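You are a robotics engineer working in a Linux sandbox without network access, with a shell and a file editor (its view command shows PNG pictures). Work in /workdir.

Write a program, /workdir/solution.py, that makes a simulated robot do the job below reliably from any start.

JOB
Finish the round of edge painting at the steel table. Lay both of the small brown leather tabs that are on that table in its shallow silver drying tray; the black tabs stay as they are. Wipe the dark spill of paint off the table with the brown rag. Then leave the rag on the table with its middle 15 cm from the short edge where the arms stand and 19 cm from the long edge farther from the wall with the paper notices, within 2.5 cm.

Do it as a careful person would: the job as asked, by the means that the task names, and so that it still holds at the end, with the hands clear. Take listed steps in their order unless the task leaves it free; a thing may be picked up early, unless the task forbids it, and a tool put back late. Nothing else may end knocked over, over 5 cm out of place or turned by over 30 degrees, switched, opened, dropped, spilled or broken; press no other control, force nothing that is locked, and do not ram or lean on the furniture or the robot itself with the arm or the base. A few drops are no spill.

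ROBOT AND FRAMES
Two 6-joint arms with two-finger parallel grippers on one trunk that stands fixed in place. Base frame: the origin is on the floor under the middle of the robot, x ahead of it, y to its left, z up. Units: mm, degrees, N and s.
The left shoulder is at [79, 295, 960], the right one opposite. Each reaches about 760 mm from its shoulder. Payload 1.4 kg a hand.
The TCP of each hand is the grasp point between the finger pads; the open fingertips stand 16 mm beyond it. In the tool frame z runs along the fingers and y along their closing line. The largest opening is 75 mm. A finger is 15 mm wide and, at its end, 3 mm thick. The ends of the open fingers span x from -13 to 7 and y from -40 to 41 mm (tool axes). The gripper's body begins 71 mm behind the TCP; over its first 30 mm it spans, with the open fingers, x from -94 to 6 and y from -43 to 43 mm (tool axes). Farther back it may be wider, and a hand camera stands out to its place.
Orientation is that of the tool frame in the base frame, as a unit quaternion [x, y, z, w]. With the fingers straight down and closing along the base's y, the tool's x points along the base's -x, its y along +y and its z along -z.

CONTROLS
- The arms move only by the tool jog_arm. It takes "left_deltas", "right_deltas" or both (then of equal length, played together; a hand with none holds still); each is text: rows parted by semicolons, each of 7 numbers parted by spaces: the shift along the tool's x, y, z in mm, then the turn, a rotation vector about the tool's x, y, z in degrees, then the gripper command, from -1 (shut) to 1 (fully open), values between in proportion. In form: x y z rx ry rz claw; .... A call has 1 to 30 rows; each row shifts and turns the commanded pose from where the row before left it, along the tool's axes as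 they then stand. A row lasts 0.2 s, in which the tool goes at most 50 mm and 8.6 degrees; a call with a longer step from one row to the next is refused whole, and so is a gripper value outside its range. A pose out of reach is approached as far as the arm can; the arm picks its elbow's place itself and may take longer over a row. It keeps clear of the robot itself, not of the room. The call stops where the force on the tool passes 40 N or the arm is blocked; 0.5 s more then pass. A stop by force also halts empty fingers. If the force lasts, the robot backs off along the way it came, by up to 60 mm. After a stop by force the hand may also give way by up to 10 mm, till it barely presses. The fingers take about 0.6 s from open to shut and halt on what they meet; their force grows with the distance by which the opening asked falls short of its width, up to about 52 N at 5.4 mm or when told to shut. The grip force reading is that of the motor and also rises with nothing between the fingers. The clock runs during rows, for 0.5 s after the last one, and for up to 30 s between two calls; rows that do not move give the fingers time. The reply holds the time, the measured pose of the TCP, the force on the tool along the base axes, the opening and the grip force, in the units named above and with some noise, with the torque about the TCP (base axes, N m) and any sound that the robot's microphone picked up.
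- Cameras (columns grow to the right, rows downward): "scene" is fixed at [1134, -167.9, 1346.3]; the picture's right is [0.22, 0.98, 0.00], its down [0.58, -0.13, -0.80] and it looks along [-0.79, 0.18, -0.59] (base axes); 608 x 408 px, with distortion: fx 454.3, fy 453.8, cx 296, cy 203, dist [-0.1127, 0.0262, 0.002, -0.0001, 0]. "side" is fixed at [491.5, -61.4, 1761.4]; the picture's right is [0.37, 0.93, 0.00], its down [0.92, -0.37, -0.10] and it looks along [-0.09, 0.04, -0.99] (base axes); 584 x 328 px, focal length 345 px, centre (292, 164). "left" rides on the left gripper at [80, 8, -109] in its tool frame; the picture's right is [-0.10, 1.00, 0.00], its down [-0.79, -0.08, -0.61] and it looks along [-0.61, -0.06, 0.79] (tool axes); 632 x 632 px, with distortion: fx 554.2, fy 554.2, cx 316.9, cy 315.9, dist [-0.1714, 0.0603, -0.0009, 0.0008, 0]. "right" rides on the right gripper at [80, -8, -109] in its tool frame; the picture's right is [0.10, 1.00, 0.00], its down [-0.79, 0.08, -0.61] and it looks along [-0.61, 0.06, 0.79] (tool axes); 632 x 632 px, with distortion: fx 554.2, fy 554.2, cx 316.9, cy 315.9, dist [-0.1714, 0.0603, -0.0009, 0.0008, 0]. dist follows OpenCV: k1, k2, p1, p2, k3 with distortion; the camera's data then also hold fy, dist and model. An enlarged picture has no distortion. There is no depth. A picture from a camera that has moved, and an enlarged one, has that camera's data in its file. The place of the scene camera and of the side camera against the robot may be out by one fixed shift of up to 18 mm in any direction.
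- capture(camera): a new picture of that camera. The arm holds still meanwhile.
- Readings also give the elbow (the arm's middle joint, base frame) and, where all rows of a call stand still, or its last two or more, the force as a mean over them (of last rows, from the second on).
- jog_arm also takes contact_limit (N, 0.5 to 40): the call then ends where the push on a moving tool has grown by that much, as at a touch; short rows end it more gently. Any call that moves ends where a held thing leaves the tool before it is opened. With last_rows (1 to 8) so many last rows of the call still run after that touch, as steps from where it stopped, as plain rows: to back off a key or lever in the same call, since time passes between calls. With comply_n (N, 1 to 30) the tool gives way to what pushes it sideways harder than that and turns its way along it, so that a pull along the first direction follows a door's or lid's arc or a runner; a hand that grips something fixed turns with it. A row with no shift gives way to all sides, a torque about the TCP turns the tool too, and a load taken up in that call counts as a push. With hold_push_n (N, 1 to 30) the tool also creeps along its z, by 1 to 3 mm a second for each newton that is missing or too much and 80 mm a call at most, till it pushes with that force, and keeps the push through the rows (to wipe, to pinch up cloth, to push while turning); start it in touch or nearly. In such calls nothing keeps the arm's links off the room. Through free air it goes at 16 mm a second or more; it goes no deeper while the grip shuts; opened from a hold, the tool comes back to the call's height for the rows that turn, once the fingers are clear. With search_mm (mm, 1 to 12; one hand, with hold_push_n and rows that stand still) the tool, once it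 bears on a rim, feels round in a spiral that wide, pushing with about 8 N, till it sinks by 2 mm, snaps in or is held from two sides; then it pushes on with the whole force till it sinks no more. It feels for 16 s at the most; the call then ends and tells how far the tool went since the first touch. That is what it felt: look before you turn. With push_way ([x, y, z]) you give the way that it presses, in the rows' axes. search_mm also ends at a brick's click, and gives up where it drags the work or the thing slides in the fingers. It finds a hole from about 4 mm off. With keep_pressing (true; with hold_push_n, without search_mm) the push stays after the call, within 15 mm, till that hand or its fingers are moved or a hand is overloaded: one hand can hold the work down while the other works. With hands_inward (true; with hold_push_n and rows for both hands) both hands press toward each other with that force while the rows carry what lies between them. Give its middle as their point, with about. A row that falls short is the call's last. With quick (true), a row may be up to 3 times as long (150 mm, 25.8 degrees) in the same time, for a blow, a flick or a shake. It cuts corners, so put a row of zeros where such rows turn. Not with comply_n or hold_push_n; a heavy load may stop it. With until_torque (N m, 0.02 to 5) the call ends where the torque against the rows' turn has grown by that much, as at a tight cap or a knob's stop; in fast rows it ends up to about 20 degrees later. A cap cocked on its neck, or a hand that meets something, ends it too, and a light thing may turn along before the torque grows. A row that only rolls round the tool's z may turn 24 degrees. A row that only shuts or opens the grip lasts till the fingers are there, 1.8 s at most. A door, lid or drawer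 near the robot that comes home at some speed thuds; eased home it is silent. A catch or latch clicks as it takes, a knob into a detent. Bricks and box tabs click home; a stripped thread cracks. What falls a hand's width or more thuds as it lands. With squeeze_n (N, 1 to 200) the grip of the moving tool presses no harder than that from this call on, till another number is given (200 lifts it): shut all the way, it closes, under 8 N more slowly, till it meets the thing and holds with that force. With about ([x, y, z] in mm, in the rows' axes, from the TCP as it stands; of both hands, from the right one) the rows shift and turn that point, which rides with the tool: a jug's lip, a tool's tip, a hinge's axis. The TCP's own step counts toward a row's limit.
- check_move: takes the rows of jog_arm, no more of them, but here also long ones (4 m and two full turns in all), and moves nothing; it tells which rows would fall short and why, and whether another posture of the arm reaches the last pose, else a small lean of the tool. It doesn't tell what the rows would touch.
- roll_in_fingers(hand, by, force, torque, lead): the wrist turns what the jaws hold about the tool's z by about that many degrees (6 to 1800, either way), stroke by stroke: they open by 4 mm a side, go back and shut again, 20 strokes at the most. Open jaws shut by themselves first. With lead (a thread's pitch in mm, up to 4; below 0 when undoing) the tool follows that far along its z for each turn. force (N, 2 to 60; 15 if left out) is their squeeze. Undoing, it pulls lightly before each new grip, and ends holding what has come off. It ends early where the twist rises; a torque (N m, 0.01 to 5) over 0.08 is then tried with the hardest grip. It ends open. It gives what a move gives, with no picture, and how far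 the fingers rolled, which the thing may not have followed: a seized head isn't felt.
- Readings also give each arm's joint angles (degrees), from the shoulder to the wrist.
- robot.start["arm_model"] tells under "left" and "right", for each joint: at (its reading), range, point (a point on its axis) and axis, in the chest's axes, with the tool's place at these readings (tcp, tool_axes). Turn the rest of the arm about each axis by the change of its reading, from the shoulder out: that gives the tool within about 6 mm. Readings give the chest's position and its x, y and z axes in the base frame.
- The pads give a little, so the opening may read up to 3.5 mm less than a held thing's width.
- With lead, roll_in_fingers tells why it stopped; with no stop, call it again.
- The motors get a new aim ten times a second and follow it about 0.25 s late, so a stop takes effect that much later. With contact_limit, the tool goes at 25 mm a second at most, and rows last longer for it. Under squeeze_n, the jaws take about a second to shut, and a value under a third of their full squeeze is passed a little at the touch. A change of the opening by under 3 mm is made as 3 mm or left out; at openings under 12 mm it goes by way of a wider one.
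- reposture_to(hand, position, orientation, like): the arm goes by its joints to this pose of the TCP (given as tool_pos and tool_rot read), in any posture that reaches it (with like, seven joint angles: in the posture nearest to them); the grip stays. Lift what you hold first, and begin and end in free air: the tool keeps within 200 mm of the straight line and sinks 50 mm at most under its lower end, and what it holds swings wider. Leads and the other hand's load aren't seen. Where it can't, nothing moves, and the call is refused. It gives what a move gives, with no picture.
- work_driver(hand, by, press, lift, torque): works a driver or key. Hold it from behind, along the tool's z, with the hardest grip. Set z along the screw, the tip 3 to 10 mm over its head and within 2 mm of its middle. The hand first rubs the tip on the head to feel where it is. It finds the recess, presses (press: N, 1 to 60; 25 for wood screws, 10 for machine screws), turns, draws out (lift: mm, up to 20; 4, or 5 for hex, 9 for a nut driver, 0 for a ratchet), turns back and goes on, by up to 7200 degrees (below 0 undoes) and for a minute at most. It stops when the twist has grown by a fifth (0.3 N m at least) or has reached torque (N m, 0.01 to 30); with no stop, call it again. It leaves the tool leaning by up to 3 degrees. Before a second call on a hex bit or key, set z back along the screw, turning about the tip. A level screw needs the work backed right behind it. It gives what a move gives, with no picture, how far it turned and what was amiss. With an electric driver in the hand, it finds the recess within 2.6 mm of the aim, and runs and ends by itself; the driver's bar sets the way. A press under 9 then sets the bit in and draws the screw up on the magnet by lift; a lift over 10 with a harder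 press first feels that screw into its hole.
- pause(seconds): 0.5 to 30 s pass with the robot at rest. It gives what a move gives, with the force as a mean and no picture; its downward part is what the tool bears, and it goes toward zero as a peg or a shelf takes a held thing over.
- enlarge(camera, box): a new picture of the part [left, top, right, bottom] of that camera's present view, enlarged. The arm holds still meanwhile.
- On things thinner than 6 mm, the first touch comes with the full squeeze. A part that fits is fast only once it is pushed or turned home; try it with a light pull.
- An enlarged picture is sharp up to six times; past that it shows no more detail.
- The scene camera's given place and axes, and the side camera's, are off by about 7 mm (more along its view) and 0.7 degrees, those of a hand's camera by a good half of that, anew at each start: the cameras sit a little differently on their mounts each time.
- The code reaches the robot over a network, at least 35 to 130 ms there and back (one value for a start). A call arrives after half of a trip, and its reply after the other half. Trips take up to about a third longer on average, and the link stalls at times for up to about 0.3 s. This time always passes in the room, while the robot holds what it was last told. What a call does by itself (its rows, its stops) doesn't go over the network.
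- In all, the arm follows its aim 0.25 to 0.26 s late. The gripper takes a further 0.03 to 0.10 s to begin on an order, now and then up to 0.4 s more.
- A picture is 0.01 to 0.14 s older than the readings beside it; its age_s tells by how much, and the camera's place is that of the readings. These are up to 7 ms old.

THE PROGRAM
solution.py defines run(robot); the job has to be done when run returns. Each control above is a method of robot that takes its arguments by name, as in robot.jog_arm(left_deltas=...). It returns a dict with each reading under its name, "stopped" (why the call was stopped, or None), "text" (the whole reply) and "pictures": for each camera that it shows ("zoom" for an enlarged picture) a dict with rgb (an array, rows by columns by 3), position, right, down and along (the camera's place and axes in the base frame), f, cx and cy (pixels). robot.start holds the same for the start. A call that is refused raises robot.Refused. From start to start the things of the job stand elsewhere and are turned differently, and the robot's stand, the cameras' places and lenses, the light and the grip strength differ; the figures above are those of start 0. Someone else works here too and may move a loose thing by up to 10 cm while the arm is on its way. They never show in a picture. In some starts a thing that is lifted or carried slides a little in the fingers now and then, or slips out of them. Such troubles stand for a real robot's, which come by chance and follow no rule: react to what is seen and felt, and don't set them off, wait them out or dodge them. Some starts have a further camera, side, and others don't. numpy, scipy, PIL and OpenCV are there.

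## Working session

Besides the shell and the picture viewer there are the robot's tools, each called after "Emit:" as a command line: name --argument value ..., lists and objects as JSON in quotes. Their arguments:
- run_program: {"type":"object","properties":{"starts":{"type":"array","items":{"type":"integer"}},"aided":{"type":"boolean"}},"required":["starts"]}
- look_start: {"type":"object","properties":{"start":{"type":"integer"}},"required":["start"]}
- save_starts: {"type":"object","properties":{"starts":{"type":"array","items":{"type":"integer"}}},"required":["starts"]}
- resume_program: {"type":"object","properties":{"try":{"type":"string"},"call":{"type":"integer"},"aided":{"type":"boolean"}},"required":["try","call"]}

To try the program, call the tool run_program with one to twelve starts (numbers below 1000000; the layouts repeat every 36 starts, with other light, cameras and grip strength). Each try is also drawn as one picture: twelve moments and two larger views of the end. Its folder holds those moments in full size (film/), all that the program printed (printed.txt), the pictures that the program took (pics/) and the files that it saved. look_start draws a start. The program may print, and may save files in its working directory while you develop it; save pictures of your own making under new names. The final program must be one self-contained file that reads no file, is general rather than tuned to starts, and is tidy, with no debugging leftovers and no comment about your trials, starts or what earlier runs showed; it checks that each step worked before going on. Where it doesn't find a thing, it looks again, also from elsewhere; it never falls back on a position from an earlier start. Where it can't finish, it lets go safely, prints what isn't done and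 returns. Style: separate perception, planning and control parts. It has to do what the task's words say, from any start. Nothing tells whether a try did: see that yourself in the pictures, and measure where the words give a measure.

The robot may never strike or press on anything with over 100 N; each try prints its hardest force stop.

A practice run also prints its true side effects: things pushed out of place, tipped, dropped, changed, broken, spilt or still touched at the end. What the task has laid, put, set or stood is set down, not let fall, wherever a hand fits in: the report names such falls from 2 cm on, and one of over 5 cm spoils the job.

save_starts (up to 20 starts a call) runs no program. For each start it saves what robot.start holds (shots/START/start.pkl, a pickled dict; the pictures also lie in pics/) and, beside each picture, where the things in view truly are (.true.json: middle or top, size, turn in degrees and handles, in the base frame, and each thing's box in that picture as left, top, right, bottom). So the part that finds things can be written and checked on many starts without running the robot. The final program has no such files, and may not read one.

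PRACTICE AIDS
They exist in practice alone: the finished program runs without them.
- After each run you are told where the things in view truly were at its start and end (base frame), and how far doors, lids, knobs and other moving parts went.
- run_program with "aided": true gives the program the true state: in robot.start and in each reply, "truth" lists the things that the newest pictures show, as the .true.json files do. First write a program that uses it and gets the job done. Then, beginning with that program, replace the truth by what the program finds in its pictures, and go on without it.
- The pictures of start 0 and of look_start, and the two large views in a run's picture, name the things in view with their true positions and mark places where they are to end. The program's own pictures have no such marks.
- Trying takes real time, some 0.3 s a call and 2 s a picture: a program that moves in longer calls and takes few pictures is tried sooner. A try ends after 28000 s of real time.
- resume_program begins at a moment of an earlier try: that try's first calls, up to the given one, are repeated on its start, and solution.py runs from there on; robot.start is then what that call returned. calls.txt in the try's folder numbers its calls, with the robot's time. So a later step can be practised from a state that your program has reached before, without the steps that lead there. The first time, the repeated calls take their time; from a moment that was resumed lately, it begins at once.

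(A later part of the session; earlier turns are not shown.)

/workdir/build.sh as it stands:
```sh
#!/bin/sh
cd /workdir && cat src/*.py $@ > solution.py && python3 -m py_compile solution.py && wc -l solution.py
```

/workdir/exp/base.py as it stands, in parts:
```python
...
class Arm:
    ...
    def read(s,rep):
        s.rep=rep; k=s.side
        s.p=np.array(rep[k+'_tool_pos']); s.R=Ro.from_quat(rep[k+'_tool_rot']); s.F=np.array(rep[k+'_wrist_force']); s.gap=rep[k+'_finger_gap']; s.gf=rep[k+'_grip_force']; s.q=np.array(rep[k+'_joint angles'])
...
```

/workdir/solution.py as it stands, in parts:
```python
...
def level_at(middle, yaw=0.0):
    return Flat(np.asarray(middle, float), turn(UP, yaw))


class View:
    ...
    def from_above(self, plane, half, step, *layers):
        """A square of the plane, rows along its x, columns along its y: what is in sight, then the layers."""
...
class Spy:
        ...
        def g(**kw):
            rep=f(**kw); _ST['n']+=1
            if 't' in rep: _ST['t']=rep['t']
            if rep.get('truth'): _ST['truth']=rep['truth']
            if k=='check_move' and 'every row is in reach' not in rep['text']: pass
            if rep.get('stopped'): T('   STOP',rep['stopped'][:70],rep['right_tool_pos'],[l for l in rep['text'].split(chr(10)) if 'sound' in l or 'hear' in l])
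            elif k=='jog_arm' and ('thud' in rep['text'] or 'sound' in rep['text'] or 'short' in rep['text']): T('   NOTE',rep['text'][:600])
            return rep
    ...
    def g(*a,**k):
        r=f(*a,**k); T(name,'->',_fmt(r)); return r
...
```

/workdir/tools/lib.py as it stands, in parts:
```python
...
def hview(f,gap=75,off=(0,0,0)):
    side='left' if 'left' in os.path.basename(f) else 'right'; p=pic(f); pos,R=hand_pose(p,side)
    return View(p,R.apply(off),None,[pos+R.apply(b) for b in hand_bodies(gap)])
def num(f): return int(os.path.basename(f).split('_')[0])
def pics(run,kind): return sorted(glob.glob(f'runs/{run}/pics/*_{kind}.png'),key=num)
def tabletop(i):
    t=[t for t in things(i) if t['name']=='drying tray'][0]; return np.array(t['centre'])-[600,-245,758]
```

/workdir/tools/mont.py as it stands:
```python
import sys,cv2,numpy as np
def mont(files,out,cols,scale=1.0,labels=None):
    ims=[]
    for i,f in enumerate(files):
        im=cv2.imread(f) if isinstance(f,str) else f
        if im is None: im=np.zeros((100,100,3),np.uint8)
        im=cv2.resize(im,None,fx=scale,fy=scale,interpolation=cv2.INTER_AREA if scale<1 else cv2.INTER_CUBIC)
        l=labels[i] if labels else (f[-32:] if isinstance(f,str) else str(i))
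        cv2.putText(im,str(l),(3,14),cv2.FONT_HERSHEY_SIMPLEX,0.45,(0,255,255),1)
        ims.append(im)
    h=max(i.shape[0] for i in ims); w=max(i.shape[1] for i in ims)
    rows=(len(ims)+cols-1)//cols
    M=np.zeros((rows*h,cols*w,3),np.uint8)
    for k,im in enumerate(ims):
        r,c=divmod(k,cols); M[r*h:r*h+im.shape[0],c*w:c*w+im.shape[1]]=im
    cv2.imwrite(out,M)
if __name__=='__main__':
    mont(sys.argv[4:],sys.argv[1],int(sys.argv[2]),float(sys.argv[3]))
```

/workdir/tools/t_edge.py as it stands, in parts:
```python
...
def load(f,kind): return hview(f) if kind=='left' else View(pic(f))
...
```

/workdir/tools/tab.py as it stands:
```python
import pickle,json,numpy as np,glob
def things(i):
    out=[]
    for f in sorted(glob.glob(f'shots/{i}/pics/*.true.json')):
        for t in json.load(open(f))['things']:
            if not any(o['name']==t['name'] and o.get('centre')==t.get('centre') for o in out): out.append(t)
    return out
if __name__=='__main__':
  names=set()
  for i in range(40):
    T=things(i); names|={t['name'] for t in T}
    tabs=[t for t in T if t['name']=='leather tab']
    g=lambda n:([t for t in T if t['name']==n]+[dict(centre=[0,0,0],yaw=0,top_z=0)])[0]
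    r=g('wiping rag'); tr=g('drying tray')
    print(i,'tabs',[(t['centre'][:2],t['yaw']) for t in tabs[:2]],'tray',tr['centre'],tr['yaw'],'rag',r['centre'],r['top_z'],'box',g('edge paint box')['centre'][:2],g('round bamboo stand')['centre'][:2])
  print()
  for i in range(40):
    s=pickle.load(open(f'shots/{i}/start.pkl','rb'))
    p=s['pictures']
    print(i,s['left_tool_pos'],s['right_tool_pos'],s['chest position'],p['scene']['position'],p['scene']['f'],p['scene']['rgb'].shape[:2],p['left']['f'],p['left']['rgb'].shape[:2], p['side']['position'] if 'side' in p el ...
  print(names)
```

```bash
cd /workdir; cat src/e_job.py; cat tools/lib.py; cat tools/ends.py; cat tools/moved.py; cat exp/dev.py
```

```text
def look_around(arm, near, fixed_cameras=()):
    """Ever new views of the table: (view, where to search it, how far round there)."""
    for camera in fixed_cameras:
        yield camera.look(), WORK_AREA, WORK_RADIUS
    for spot in search_spots(near, arm.shoulder):
        if arm.point_camera(spot, 330):
            yield arm.camera.look(), spot, 170.0


class TabWork:
    """Lays the brown tabs in the tray."""
    COUNT = 2
    CARRY_HEIGHT = 38.0     # of the fingertips over the table
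    FIRST_SQUEEZE = 4.0     # N; a harder first touch may flick the tab away

    def __init__(self, arm, fixed_cameras):
        self.arm, self.fixed_cameras = arm, fixed_cameras
        self.tray = self.box = None
        self.surveyed = False
        self.likely_place = WORK_AREA - [140, 0, 0]
        self.pinches_tried = []     # (the tab's place, the hand's orientation)

    def run(self):
        vain_searches = 0
        for _ in range(14):
            try:
                self.arm.let_go()
                laid = self.tabs_in_tray()
                if len(laid) >= self.COUNT:
                    return
                self.calibrate_camera()
                view, tab = self.find_loose_tab()
                self.survey()
                self.pick_up(view, tab)
                self.lay_in_tray(laid)
            except Trouble as trouble:
                print(f"Tabs: {trouble}.")
                vain_searches += isinstance(trouble, NotFound)
                if vain_searches == 3:
                    break
        raise Trouble("not both brown tabs are in the tray")

    def tray_hints(self):
        """Places where the tray may be: where it was last, then where any camera makes it out."""
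        if self.tray is not None:
            yield self.tray.middle
        for view, spot, reach in look_around(self.arm, WORK_AREA, self.fixed_cameras):
            self.box = find_box(view) or self.box
            tray = find_tray(view, spot, reach)
            if tray is not None:
                yield tray.middle

    def tabs_in_tray(self):
        """Look at the tray anew, from above; tell the brown tabs in it, in its own axes."""
        for hint in self.tray_hints():
            if self.arm.point_camera(hint - [35, 0, 0], 310):
                view = self.arm.camera.look()
                tray = find_tray(view, hint, 70)
                if tray is not None:
                    self.tray = tray
                    return [tray.to_own(patch.middle) for patch in tab_patches(view) if lies_in(tray, patch.middle)]
        raise NotFound("the tray was not found")

    def calibrate_camera(self):
        """Set the hand's camera by the fingertips, over the tray, against whose plain floor they stand out."""
        arm = self.arm
        toward = arm.bearing_to(self.tray.middle)
        for back, gap in ((45, 45), (60, 35), (30, 55)):
            poses = poses_on(self.tray.middle - back * heading(toward) + 50 * UP, FINGERTIP, toward, leans=LEANS[3:])
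            if not arm.camera.calibrated and arm.travel(poses, gap):
                arm.camera.calibrate()

    def survey(self):
        """With the hand's camera set, set the fixed cameras by the tray, and look at the paint box, to keep off it."""
        arm = self.arm
        if not self.surveyed:
            self.surveyed = True
            self.tabs_in_tray()
            arm.point_camera(self.likely_place, 330)
            for camera in self.fixed_cameras:
                seen = find_tray(camera.look(), self.tray.middle, 45)
                if seen is not None:
                    camera.offset += self.tray.middle - seen.middle
        if self.box is not None and arm.point_camera(self.box.middle + BOX_HEIGHT * UP, 300):
            self.box = find_box(arm.camera.look()) or self.box

    def see_tab(self, guess, reach, same_slope=False):
        """The hand's view, and the tab within reach of the guess, or None."""
        camera = self.arm.camera
        view = camera.look()
        patch = nearest_patch(view, guess.middle, reach)
        if patch is None:
            return view, None
        enlarged = camera.look_closer(view, patch.middle, 24)
        tab = fit_tab(enlarged, Flat(patch.middle, guess.axes), same_slope) or next(standing_tabs(enlarged), None)
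        return view, tab and turned_like(guess, tab)

    def see_again(self, tab, same_slope):
        view, seen = self.see_tab(tab, 15, same_slope)
        if seen is None:
            raise Trouble("the tab is not to be seen where it was")
        return view, seen

    def find_loose_tab(self):
        """A brown tab outside the tray, with a near view of it."""
        for view, spot, _ in look_around(self.arm, self.likely_place):
            patches = [patch for patch in tab_patches(view) if not lies_in(self.tray, patch.middle)]
            for patch in sorted(patches, key=lambda patch: apart(patch.middle, spot)):
                for swing in (0, 45, -45):
                    if self.arm.point_camera(patch.middle, 225, self.arm.bearing_to(patch.middle) + swing):
                        near_view, tab = self.see_tab(patch, 45)
                        if tab is not None and not self.arm.levelled and tab.normal[2] > np.cos(np.radians(9)):
                            self.arm.level_by(tab.normal)
                            near_view, tab = self.see_tab(tab, 25)
                        if tab is not None and not lies_in(self.tray, tab.middle):
                            self.likely_place = tab.middle
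                            return near_view, tab
        raise NotFound("no further brown tab was found")

    def choose_pinch(self, view, tab):
        arm = self.arm
        failed = [rot for place, rot in self.pinches_tried if apart(place, tab.middle) < 10]
        for pinch in plan_pinches(tab, Clearance(view, tab), self.box, arm.bearing_to(tab.middle), failed):
            if arm.can_follow(*(pinch.pose(tab, height) for height in (85, 45, 0))):
                self.pinches_tried.append((tab.middle, pinch.pose(tab, 0)[1]))
                return pinch
        if tab.normal[2] < np.cos(np.radians(30)):
            self.lay_flatter(tab)
            raise Trouble("a brown tab stood too steeply to be taken")
        raise Trouble("a brown tab lies where the hand does not get at it")

    def lay_flatter(self, tab):
        arm = self.arm
        start, end = stroke_over(tab)
        poses = poses_on(start + 25 * UP, FINGERTIP, arm.bearing_to(start))
        if arm.travel([pose for pose in poses if box_room(self.box, pose, 40) > 0], gap=0):
            if not arm.sink_to(arm.pos + start - arm.tip, press=6.0, within=1.5):
                arm.shift(end - start, step=4.0)

    def reach_round(self, tab, pinch):
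        """Steer the open fingers down on both sides of the tab by sight, till they touch what it lies on."""
        arm = self.arm
        arm.follow(pinch.pose(tab, 85), pinch.pose(tab, 45), gap=pinch.width + 15)
        view, tab = self.see_again(tab, same_slope=False)
        pinch = replace(plan_pinch(tab, pinch.yaw, Clearance(view, tab)), lean=pinch.lean)
        down = pinch.way_down(tab)
        arm.set_gap(pinch.gap)
        arm.follow(pinch.pose(tab, 28), step=6.0)
        for height in (11, 8, 6, 5):
            if arm.sink_to(pinch.pose(tab, height)[0], down, step=4.0, press=12.0, within=0.7):
                raise Trouble("something is in the way over the tab")
            _, tab = self.see_again(tab, same_slope=True)
            if pinch.is_over(tab, arm.pos):
                break
        else:
            raise Trouble("the fingers did not get over the tab")
        arm.sink_to(pinch.pose(tab, -4.5)[0], down, step=1.5, press=6.5)
        if (arm.pos - pinch.pose(tab, 0)[0]) @ down < 1.0:
            raise Trouble("the fingers did not get down beside the tab")
        return down

    def pick_up(self, view, tab):
        arm = self.arm
        pinch = self.choose_pinch(view, tab)
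        down = self.reach_round(tab, pinch)
        arm.grip(self.FIRST_SQUEEZE)
        on_edge = arm.holding and arm.gap < 2.5
        if not on_edge and abs(arm.gap - pinch.width + 0.8) > 1.6:
            if arm.holding:
                arm.set_gap(arm.gap + 4)
            raise Trouble("the fingers missed the tab")
        if arm.hold():
            arm.carry((arm.pos - down * (TABLE_Z + self.CARRY_HEIGHT + 6 - arm.tip[2]), arm.aim_rot), step=8.0)
        if not arm.holding or not is_brown_at(arm.camera.look(), arm.pos + arm.rot.apply(FINGERTIP - 2 * UP)):
            raise Trouble("the tab did not come up with the hand")

    def lay_in_tray(self, laid):
        """Carry the tab over the tray, see that the tray is still there, and set the tab down."""
        arm = self.arm
        for _ in range(5):
            tray = self.tray
            arrived = self.carry_over(free_spots_in(tray, laid, arm.shoulder))
            self.likely_place = arm.tip
            if not arm.holding:
                raise Trouble("the tab slipped out of the fingers")
            found = (find_tray(camera.look(), tray.middle, 130) for camera in self.fixed_cameras)
            self.tray = next(filter(None, found), tray)
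            if arrived and apart(self.tray.middle, tray.middle) < 15:
                break
        arm.let_go()

    def carry_over(self, spots):
        """Carry the tab, low, to over the first of the spots that is in reach; tell whether it got there."""
        arm = self.arm
        for spot in spots:
            for pos, rot in poses_on(spot, FINGERTIP, arm.bearing_to(spot)):
                if box_room(self.box, (pos, rot), arm.gap + 20) < 8:
                    continue
                end = pos + UP * (TABLE_Z + self.CARRY_HEIGHT - spot[2]), rot
                for haste in (2, 8, 1):
                    path = carry_path((arm.aim_pos, arm.aim_rot), end, self.box, haste)
                    if arm.can_follow(*path):
                        return arm.carry(*path)
        raise Trouble("the tray is out of reach")


class RagWork:
    """Wipes up the spill, and leaves the rag at its place."""
    PUSH = 8.0      # N
    TRAIL = 6.0     # how far the dragged rag stays behind the aim

    def __init__(self, arm, fixed_cameras):
        self.arm, self.fixed_cameras = arm, fixed_cameras
        self.rag_middle = WORK_AREA

    def find_rag(self):
        for view, spot, reach in look_around(self.arm, self.rag_middle, self.fixed_cameras):
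            rag = find_rag(view, spot, reach)
            if rag is not None:
                self.rag_middle = rag.middle
                return
        raise Trouble("the rag was not found")

    def views_of(self, place):
        """Views of a place from both sides, since the lamps' glare on the steel may hide paint."""
        for side in (65, -65):
            if self.arm.point_camera(place + [0, side, 0], 300, yaw=0):
                yield self.arm.camera.look()

    def find_spill(self):
        """The spill, made out from two places; or None."""
        arm = self.arm
        beside_rag = self.rag_middle + 100 * heading(bearing(arm.shoulder * [0, 1, 0]))
        for view, spot, reach in look_around(arm, beside_rag):
            arm.camera.calibrate()
            hint = find_spill(view, spot, reach)
            if hint is None or hint.evidence < 0.6:
                continue
            for view in self.views_of(hint.middle):
                spill = find_spill(view, hint.middle, 40)
                if spill is not None and spill.evidence > 0.88:
                    return spill
        return None

    def take_rag(self):
        """Pinch the rag at its middle, and bear on it."""
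        arm = self.arm
        for _ in range(3):
            expected = self.rag_middle
            if not arm.point_camera(expected - [15, 0, 0], 350, yaw=0):
                raise Trouble("the rag is out of reach")
            rag = find_rag(arm.camera.look(), expected, 150)
            if rag is None:
                self.find_rag()
                continue
            self.rag_middle = rag.middle
            if apart(rag.middle, expected) < 25:
                break
        else:
            raise Trouble("the rag is not to be seen where it was")
        if not arm.travel(poses_on(rag.middle + 45 * UP, FINGERTIP, 0, arm.bearing_to(rag.middle), LEANS[:4]), 60):
            raise Trouble("the rag is out of reach")
        rag = find_rag(arm.camera.look(), self.rag_middle, 100)
        if rag is None or rag.depth_at(arm.tip) < 15:
            raise Trouble("the rag is no longer under the hand")
        arm.shift(-20 * UP, step=6.0)
        arm.touch_down()
        arm.push_down(self.PUSH)
        arm.set_gap(0, hold_push_n=self.PUSH, squeeze_n=FULL_SQUEEZE)
        arm.set_gap(0, hold_push_n=self.PUSH)
        if not arm.holding:
            raise Trouble("the fingers got no hold of the rag")

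    def drag_to(self, place):
        """Slide the rag over the table, bearing on it, till its middle is at that place."""
        arm = self.arm
        by = (place - self.rag_middle) * [1, 1, 0]
        if not arm.can_follow((arm.aim_pos + by, arm.aim_rot)):
            raise Trouble("the rag's way leads out of reach")
        self.rag_middle = self.rag_middle + by
        arm.shift(by, step=15.0, hold_push_n=self.PUSH)
        if not arm.holding:
            raise Trouble("the rag slipped out of the fingers")

    def is_clean(self, spill):
        stains = [stain_left(view, spill) for view in self.views_of(spill.middle)]
        return max((stain for stain in stains if stain is not None), default=1.0) < 0.016

    def wipe(self):
        self.find_rag()
        spill = self.find_spill()
        if spill is None:
            raise Trouble("the spill was not found, so it is not wiped up")
        for _ in range(5):
            try:
                self.arm.let_go()
                self.take_rag()
                for place in wipe_strokes(spill):
                    self.drag_to(place)
                self.arm.let_go()
                if self.is_clean(spill):
                    return
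            except Trouble as trouble:
                print(f"Wiping: {trouble}.")
        raise Trouble("the spill may not be wiped up fully")

    def measure_rag(self):
        """The shift that the rag still needs, from the fixed cameras and as many views of the hand as it takes."""
        arm = self.arm
        arm.park()
        measures = [rag_to_edges(camera.look(), self.rag_middle) for camera in self.fixed_cameras]
        for distance in (400, 440, 360):
            for aside in ([-75, 25, 0], [-100, 5, 0], [-60, 50, 0]):
                if arm.point_camera(self.rag_middle + aside, distance, yaw=0):
                    measures.append(rag_to_edges(arm.camera.look(), self.rag_middle))
                    shift = shift_to_place(measures)
                    if shift is not None:
                        return shift
        self.find_rag()
        raise Trouble("the rag's distances from the table's edges could not be measured")

    def leave_rag(self):
        for _ in range(7):
            try:
                self.arm.let_go()
                shift = self.measure_rag()
                if np.linalg.norm(shift) < 11:
                    return
                self.take_rag()
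                self.drag_to(self.rag_middle + shift + self.TRAIL * heading(bearing(shift)))
            except Trouble as trouble:
                print(f"Placing the rag: {trouble}.")
        raise Trouble("the rag may not lie at its place")


def run(robot):
    left, right = Arm(robot, "left"), Arm(robot, "right")
    fixed_cameras = [Camera(robot, name) for name in ("scene", "side") if name in robot.start["pictures"]]
    tabs, rag = TabWork(right, fixed_cameras), RagWork(left, fixed_cameras)
    not_done = []
    for step in (left.park, tabs.run, right.park, rag.wipe, rag.leave_rag, left.park):
        try:
            step()
        except (Trouble, robot.Refused) as trouble:
            not_done.append(str(trouble))
    print("Not done: " + "; ".join(not_done) + "." if not_done else "Done.")
import sys,glob,json,pickle,os; sys.path.insert(0,'/workdir/tools')
from mont import mont
exec(''.join(open(f).read() for f in sorted(glob.glob('/workdir/src/*.py'))))
np.set_printoptions(precision=2,suppress=True,linewidth=200)
def pic(f):
    j=json.load(open(f[:-4]+'.json')); j['rgb']=cv2.imread(f)[...,::-1].copy(); return j
def bgr(v): return np.uint8(np.clip(v.rgb[...,::-1],0,255)).copy()
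def start(i): return pickle.load(open(f'/workdir/shots/{i}/start.pkl','rb'))
from tab import things

_s0=start(0)
def _mount(side):
    p=_s0['pictures'][side]; R=Rotation.from_quat(_s0[side+'_tool_rot']); C=Rotation.from_matrix(np.array([p['right'],p['down'],p['along']]).T)
    return R.inv().apply(np.array(p['position'])-_s0[side+'_tool_pos']),R.inv()*C
def hand_pose(p,side):
    t,M=_mount(side); R=Rotation.from_matrix(np.array([p['right'],p['down'],p['along']]).T)*M.inv()
    return np.array(p['position'])-R.apply(t),R
def hview(f,gap=75,off=(0,0,0)):
    side='left' if 'left' in os.path.basename(f) else 'right'; p=pic(f); pos,R=hand_pose(p,side)
    return View(p,R.apply(off),None,[pos+R.apply(b) for b in hand_bodies(gap)])
def num(f): return int(os.path.basename(f).split('_')[0])
def pics(run,kind): return sorted(glob.glob(f'runs/{run}/pics/*_{kind}.png'),key=num)
def tabletop(i):
    t=[t for t in things(i) if t['name']=='drying tray'][0]; return np.array(t['centre'])-[600,-245,758]
import sys,glob,cv2,numpy as np
fs=[sorted(glob.glob(r+'/film/*.png'))[-1] for p in sys.argv[1:] for r in sorted(glob.glob('runs/'+p+'_*'))]
ims=[]
for f in fs:
    im=cv2.imread(f); h,w=im.shape[:2]; im=im[int(h*.38):,int(w*.12):int(w*.95)]; im=cv2.resize(im,(400,200),interpolation=cv2.INTER_AREA)
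    cv2.putText(im,f.split('/')[1],(3,14),0,0.5,(0,255,255),1); ims.append(im)
while len(ims)%4: ims.append(ims[0]*0)
cv2.imwrite('view/ends.png',np.vstack([np.hstack(ims[i:i+4]) for i in range(0,len(ims),4)]))
exec(open('tools/lib.py').read())
import re
for pre in sys.argv[1:]:
  for r in sorted(glob.glob(f'runs/{pre}_*')):
    n=int(r.split('start')[1])%36; T=things(n); L=open(r+'/trace.txt').read()
    tabs=[np.array(T[0]['centre']),np.array([t for t in T[1:] if t['name']=='leather tab'][0]['centre'])]
    rag=np.array([t for t in T if t['name']=='wiping rag'][0]['centre']); tray=np.array([t for t in T if t['name']=='drying tray'][0]['centre'])
    V=lambda pat:[np.array(m.split(),float) for m in re.findall(pat,L)]
    picks=V(r'reach_round tip \[([^\]]*)\]'); rags=V(r'take_rag tip \[([^\]]*)\]'); trays=V(r'find_tray -> Flat\(\[([^\]]*)\]')
    gaps=re.findall(r'pick_up tip .*? gap (\S+) lean (\d+)',L); ends=re.findall(r'carry_over tip .*? gap (\S+) lean (\d+)',L)
    print(r[5:],'tabs',[int(min(apart(p,t) for t in tabs)) for p in picks],'rag',int(apart(rags[0],rag)) if rags else None,len(rags),'tray',int(apart(trays[-1],tray)),' '.join(f'{g}/{l}' for g,l in gaps),'->',' '.join(f'{g}/{l}' for g,l in ends),'stops',L.count('STOP'))


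# ---- development wrapper (not part of the final program)
import pickle as _pk, time as _time
np.set_printoptions(precision=1,suppress=True,linewidth=200)
_LOG=open('trace.txt','w'); _ST={'t':0,'n':0,'truth':[]}
def T(*a):
    print(f"[{_ST['n']:3d} {_ST['t']:6.1f}]",*a,file=_LOG,flush=True)
def tr(name): return [t for t in _ST['truth'] if t['name']==name]
class Spy:
    def __init__(s,r): s._r=r; s.start=r.start if 'scene' in r.start['pictures'] else {**r.start,'pictures':{'scene':0,'side':0}}; s.Refused=r.Refused
    def __getattr__(s,k):
        f=getattr(s._r,k)
        def g(**kw):
            rep=f(**kw); _ST['n']+=1
            if 't' in rep: _ST['t']=rep['t']
            if rep.get('truth'): _ST['truth']=rep['truth']
            if k=='check_move' and 'every row is in reach' not in rep['text']: pass
            if rep.get('stopped'): T('   STOP',rep['stopped'][:70],rep['right_tool_pos'],[l for l in rep['text'].split(chr(10)) if 'sound' in l or 'hear' in l])
            elif k=='jog_arm' and ('thud' in rep['text'] or 'sound' in rep['text'] or 'short' in rep['text']): T('   NOTE',rep['text'][:600])
            return rep
        return g
def _fmt(x):
    if isinstance(x,Flat): n=x.normal; return f"Flat({x.middle} yaw {bearing(x.axes.apply([1,0,0])):.0f} tilt {np.degrees(n[:2])})"
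    if isinstance(x,Rag): return f"Rag({x.middle} {x.area:.0f} {x.whole})"
    if isinstance(x,Spill): return f"Spill({x.middle} ev {x.evidence:.2f})"
    if isinstance(x,Pinch): return f"Pinch(yaw {x.yaw} spot {x.spot} gap {x.gap} m {x.merit:.1f} lean {x.lean})"
    if isinstance(x,(list,tuple)): return '['+', '.join(_fmt(v) for v in x[:3])+']'
    if isinstance(x,float): return f"{x:.3f}"
    if isinstance(x,View): return 'view'
    return str(x)
def _wrap(name):
    f=globals()[name]
    def g(*a,**k):
        r=f(*a,**k); T(name,'->',_fmt(r)); return r
    globals()[name]=g
for _n in 'find_tray find_rag find_spill stain_left rag_to_edges measure_camera_offset shift_to_place is_brown_at drift_between'.split(): _wrap(_n)
def _wrapm(cls,name,show):
    f=getattr(cls,name)
    def g(self,*a,**k):
        try: r=f(self,*a,**k)
        except Trouble as e: T(name,'TROUBLE',e); raise
        T(name,show(self,r,*a)); return r
    setattr(cls,name,g)
_st=lambda a:f"tip {a.tip} lag {a.pos-a.aim_pos} gap {a.gap} lean {np.degrees(np.arccos(min(1,-a.rot.apply(UP)[2]))):.0f}"
for _n in 'sink_to set_gap let_go travel'.split(): _wrapm(Arm,_n,lambda s,r,*a:f"{r} {s.side} {_st(s)}")
_wrapm(Pinch,'is_over',lambda s,r,tab,pos:f"{r} {pinch_axes(tab,s.yaw).inv().apply(pos-s.pose(tab,0)[0])} {_fmt(s)}")
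_wrapm(TabWork,'tabs_in_tray',lambda s,r:f"{r} box {None if s.box is None else (s.box.middle,int(s.box.area))}")
_wrapm(TabWork,'see_tab',lambda s,r,*a:_fmt(r[1]))
_wrapm(TabWork,'survey',lambda s,r:f"{None if s.box is None else (s.box.middle,int(s.box.area))}")
_wrapm(TabWork,'choose_pinch',lambda s,r,*a:_fmt(r))
for _n in('reach_round','pick_up','carry_over'): _wrapm(TabWork,_n,lambda s,r,*a:_st(s.arm))
for _n in('take_rag','drag_to'): _wrapm(RagWork,_n,lambda s,r,*a:_st(s.arm)+f" rag {s.rag_middle}")
_run=run
def run(robot):
    _run(Spy(robot)); print('t',_ST['t'],'calls',_ST['n'])
```

```bash
cd /workdir; cat > tools/wiped.py <<'EOF'
exec(open('tools/lib.py').read())
import re
cols=[]
for pre in sys.argv[1:]:
  for r in sorted(glob.glob(f'runs/{pre}_*')):
    n=int(r.split('start')[1])%36; c=np.array([446,250,750.])+tabletop(n)
    fs=pics(r[5:],'left')[1:]
    P=[np.array(json.load(open(f[:-4]+'.json'))['position']) for f in fs]
    fs=[f for k,f in enumerate(fs) if k==len(fs)-1 or np.linalg.norm(P[k+1]-P[k])>10]
    gaps=[k for k in range(1,len(fs)) if num(fs[k])-num(fs[k-1])>35]
    k=gaps[0]; col=[]
    for f in(fs[1],fs[k],fs[k+1]):
        v=hview(f); _,g=v.from_above(level_at(c),66,1.0,v.rgb); col.append(np.uint8(np.clip(g[::-1,::-1,::-1],0,255)).copy())
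    cv2.putText(col[0],r[5:].replace('_start',' '),(2,12),0,0.45,(0,0,255),1); cols.append(np.vstack(col))
while len(cols)%12: cols.append(cols[0]*0)
cv2.imwrite('view/wiped.png',np.vstack([np.hstack(cols[i:i+12]) for i in range(0,len(cols),12)]))
EOF
python3 tools/wiped.py 051 055; ./build.sh; awk 'length>120' solution.py | head; grep -n "#" solution.py; python3 -m pyflakes solution.py 2>&1 | head
```

```text
1311 solution.py
17:TAB_FACE = (31.1, 14.98, 6.7)           # length, width and corner radius inside the bevel
21:RAG_PLACE = {180: 150.0, 90: 190.0}     # bearing of a table edge (the arms', the one away from the wall): distance
24:CLEAR_Z = TABLE_Z + 100.0               # from here up, a hand passes over all that is on the table
26:FINGERTIP = np.array([0.0, 0.0, 16.0])  # between the fingertips, in the tool frame
27:FINGER_OUTLINE = np.array([             # of one fingertip as its hand's camera sees it, from the pad out
32:FULL_SQUEEZE = 200.0                    # N; more than the gripper has
60:# ---------------------------------------------------------------- perception
304:    tones = np.float32(np.dstack([r - b, (r + b) / 2 - g]))     # the second tells the face from its tan bevel
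415:    whole: bool         # nothing of it is hidden or cut off
544:# ------------------------------------------------------------------ planning
596:    yaw: float          # of the hand against the tab
597:    spot: np.ndarray    # of the middle between the fingertips, in the tab's axes
599:    width: float        # of the tab between the fingers
714:# ------------------------------------------------------------------- control
773:        self.hidden_tilt = Rotation.identity()      # turns the hand as it is read into the hand as it is
952:        if on_edge:     # stroke it over with one finger, so that it lies flat
978:    CARRY_HEIGHT = 38.0     # of the fingertips over the table
979:    FIRST_SQUEEZE = 4.0     # N; a harder first touch may flick the tab away
986:        self.pinches_tried = []     # (the tab's place, the hand's orientation)
1174:    PUSH = 8.0      # N
1175:    TRAIL = 6.0     # how far the dragged rag stays behind the aim
python3.13: No module named pyflakes
```

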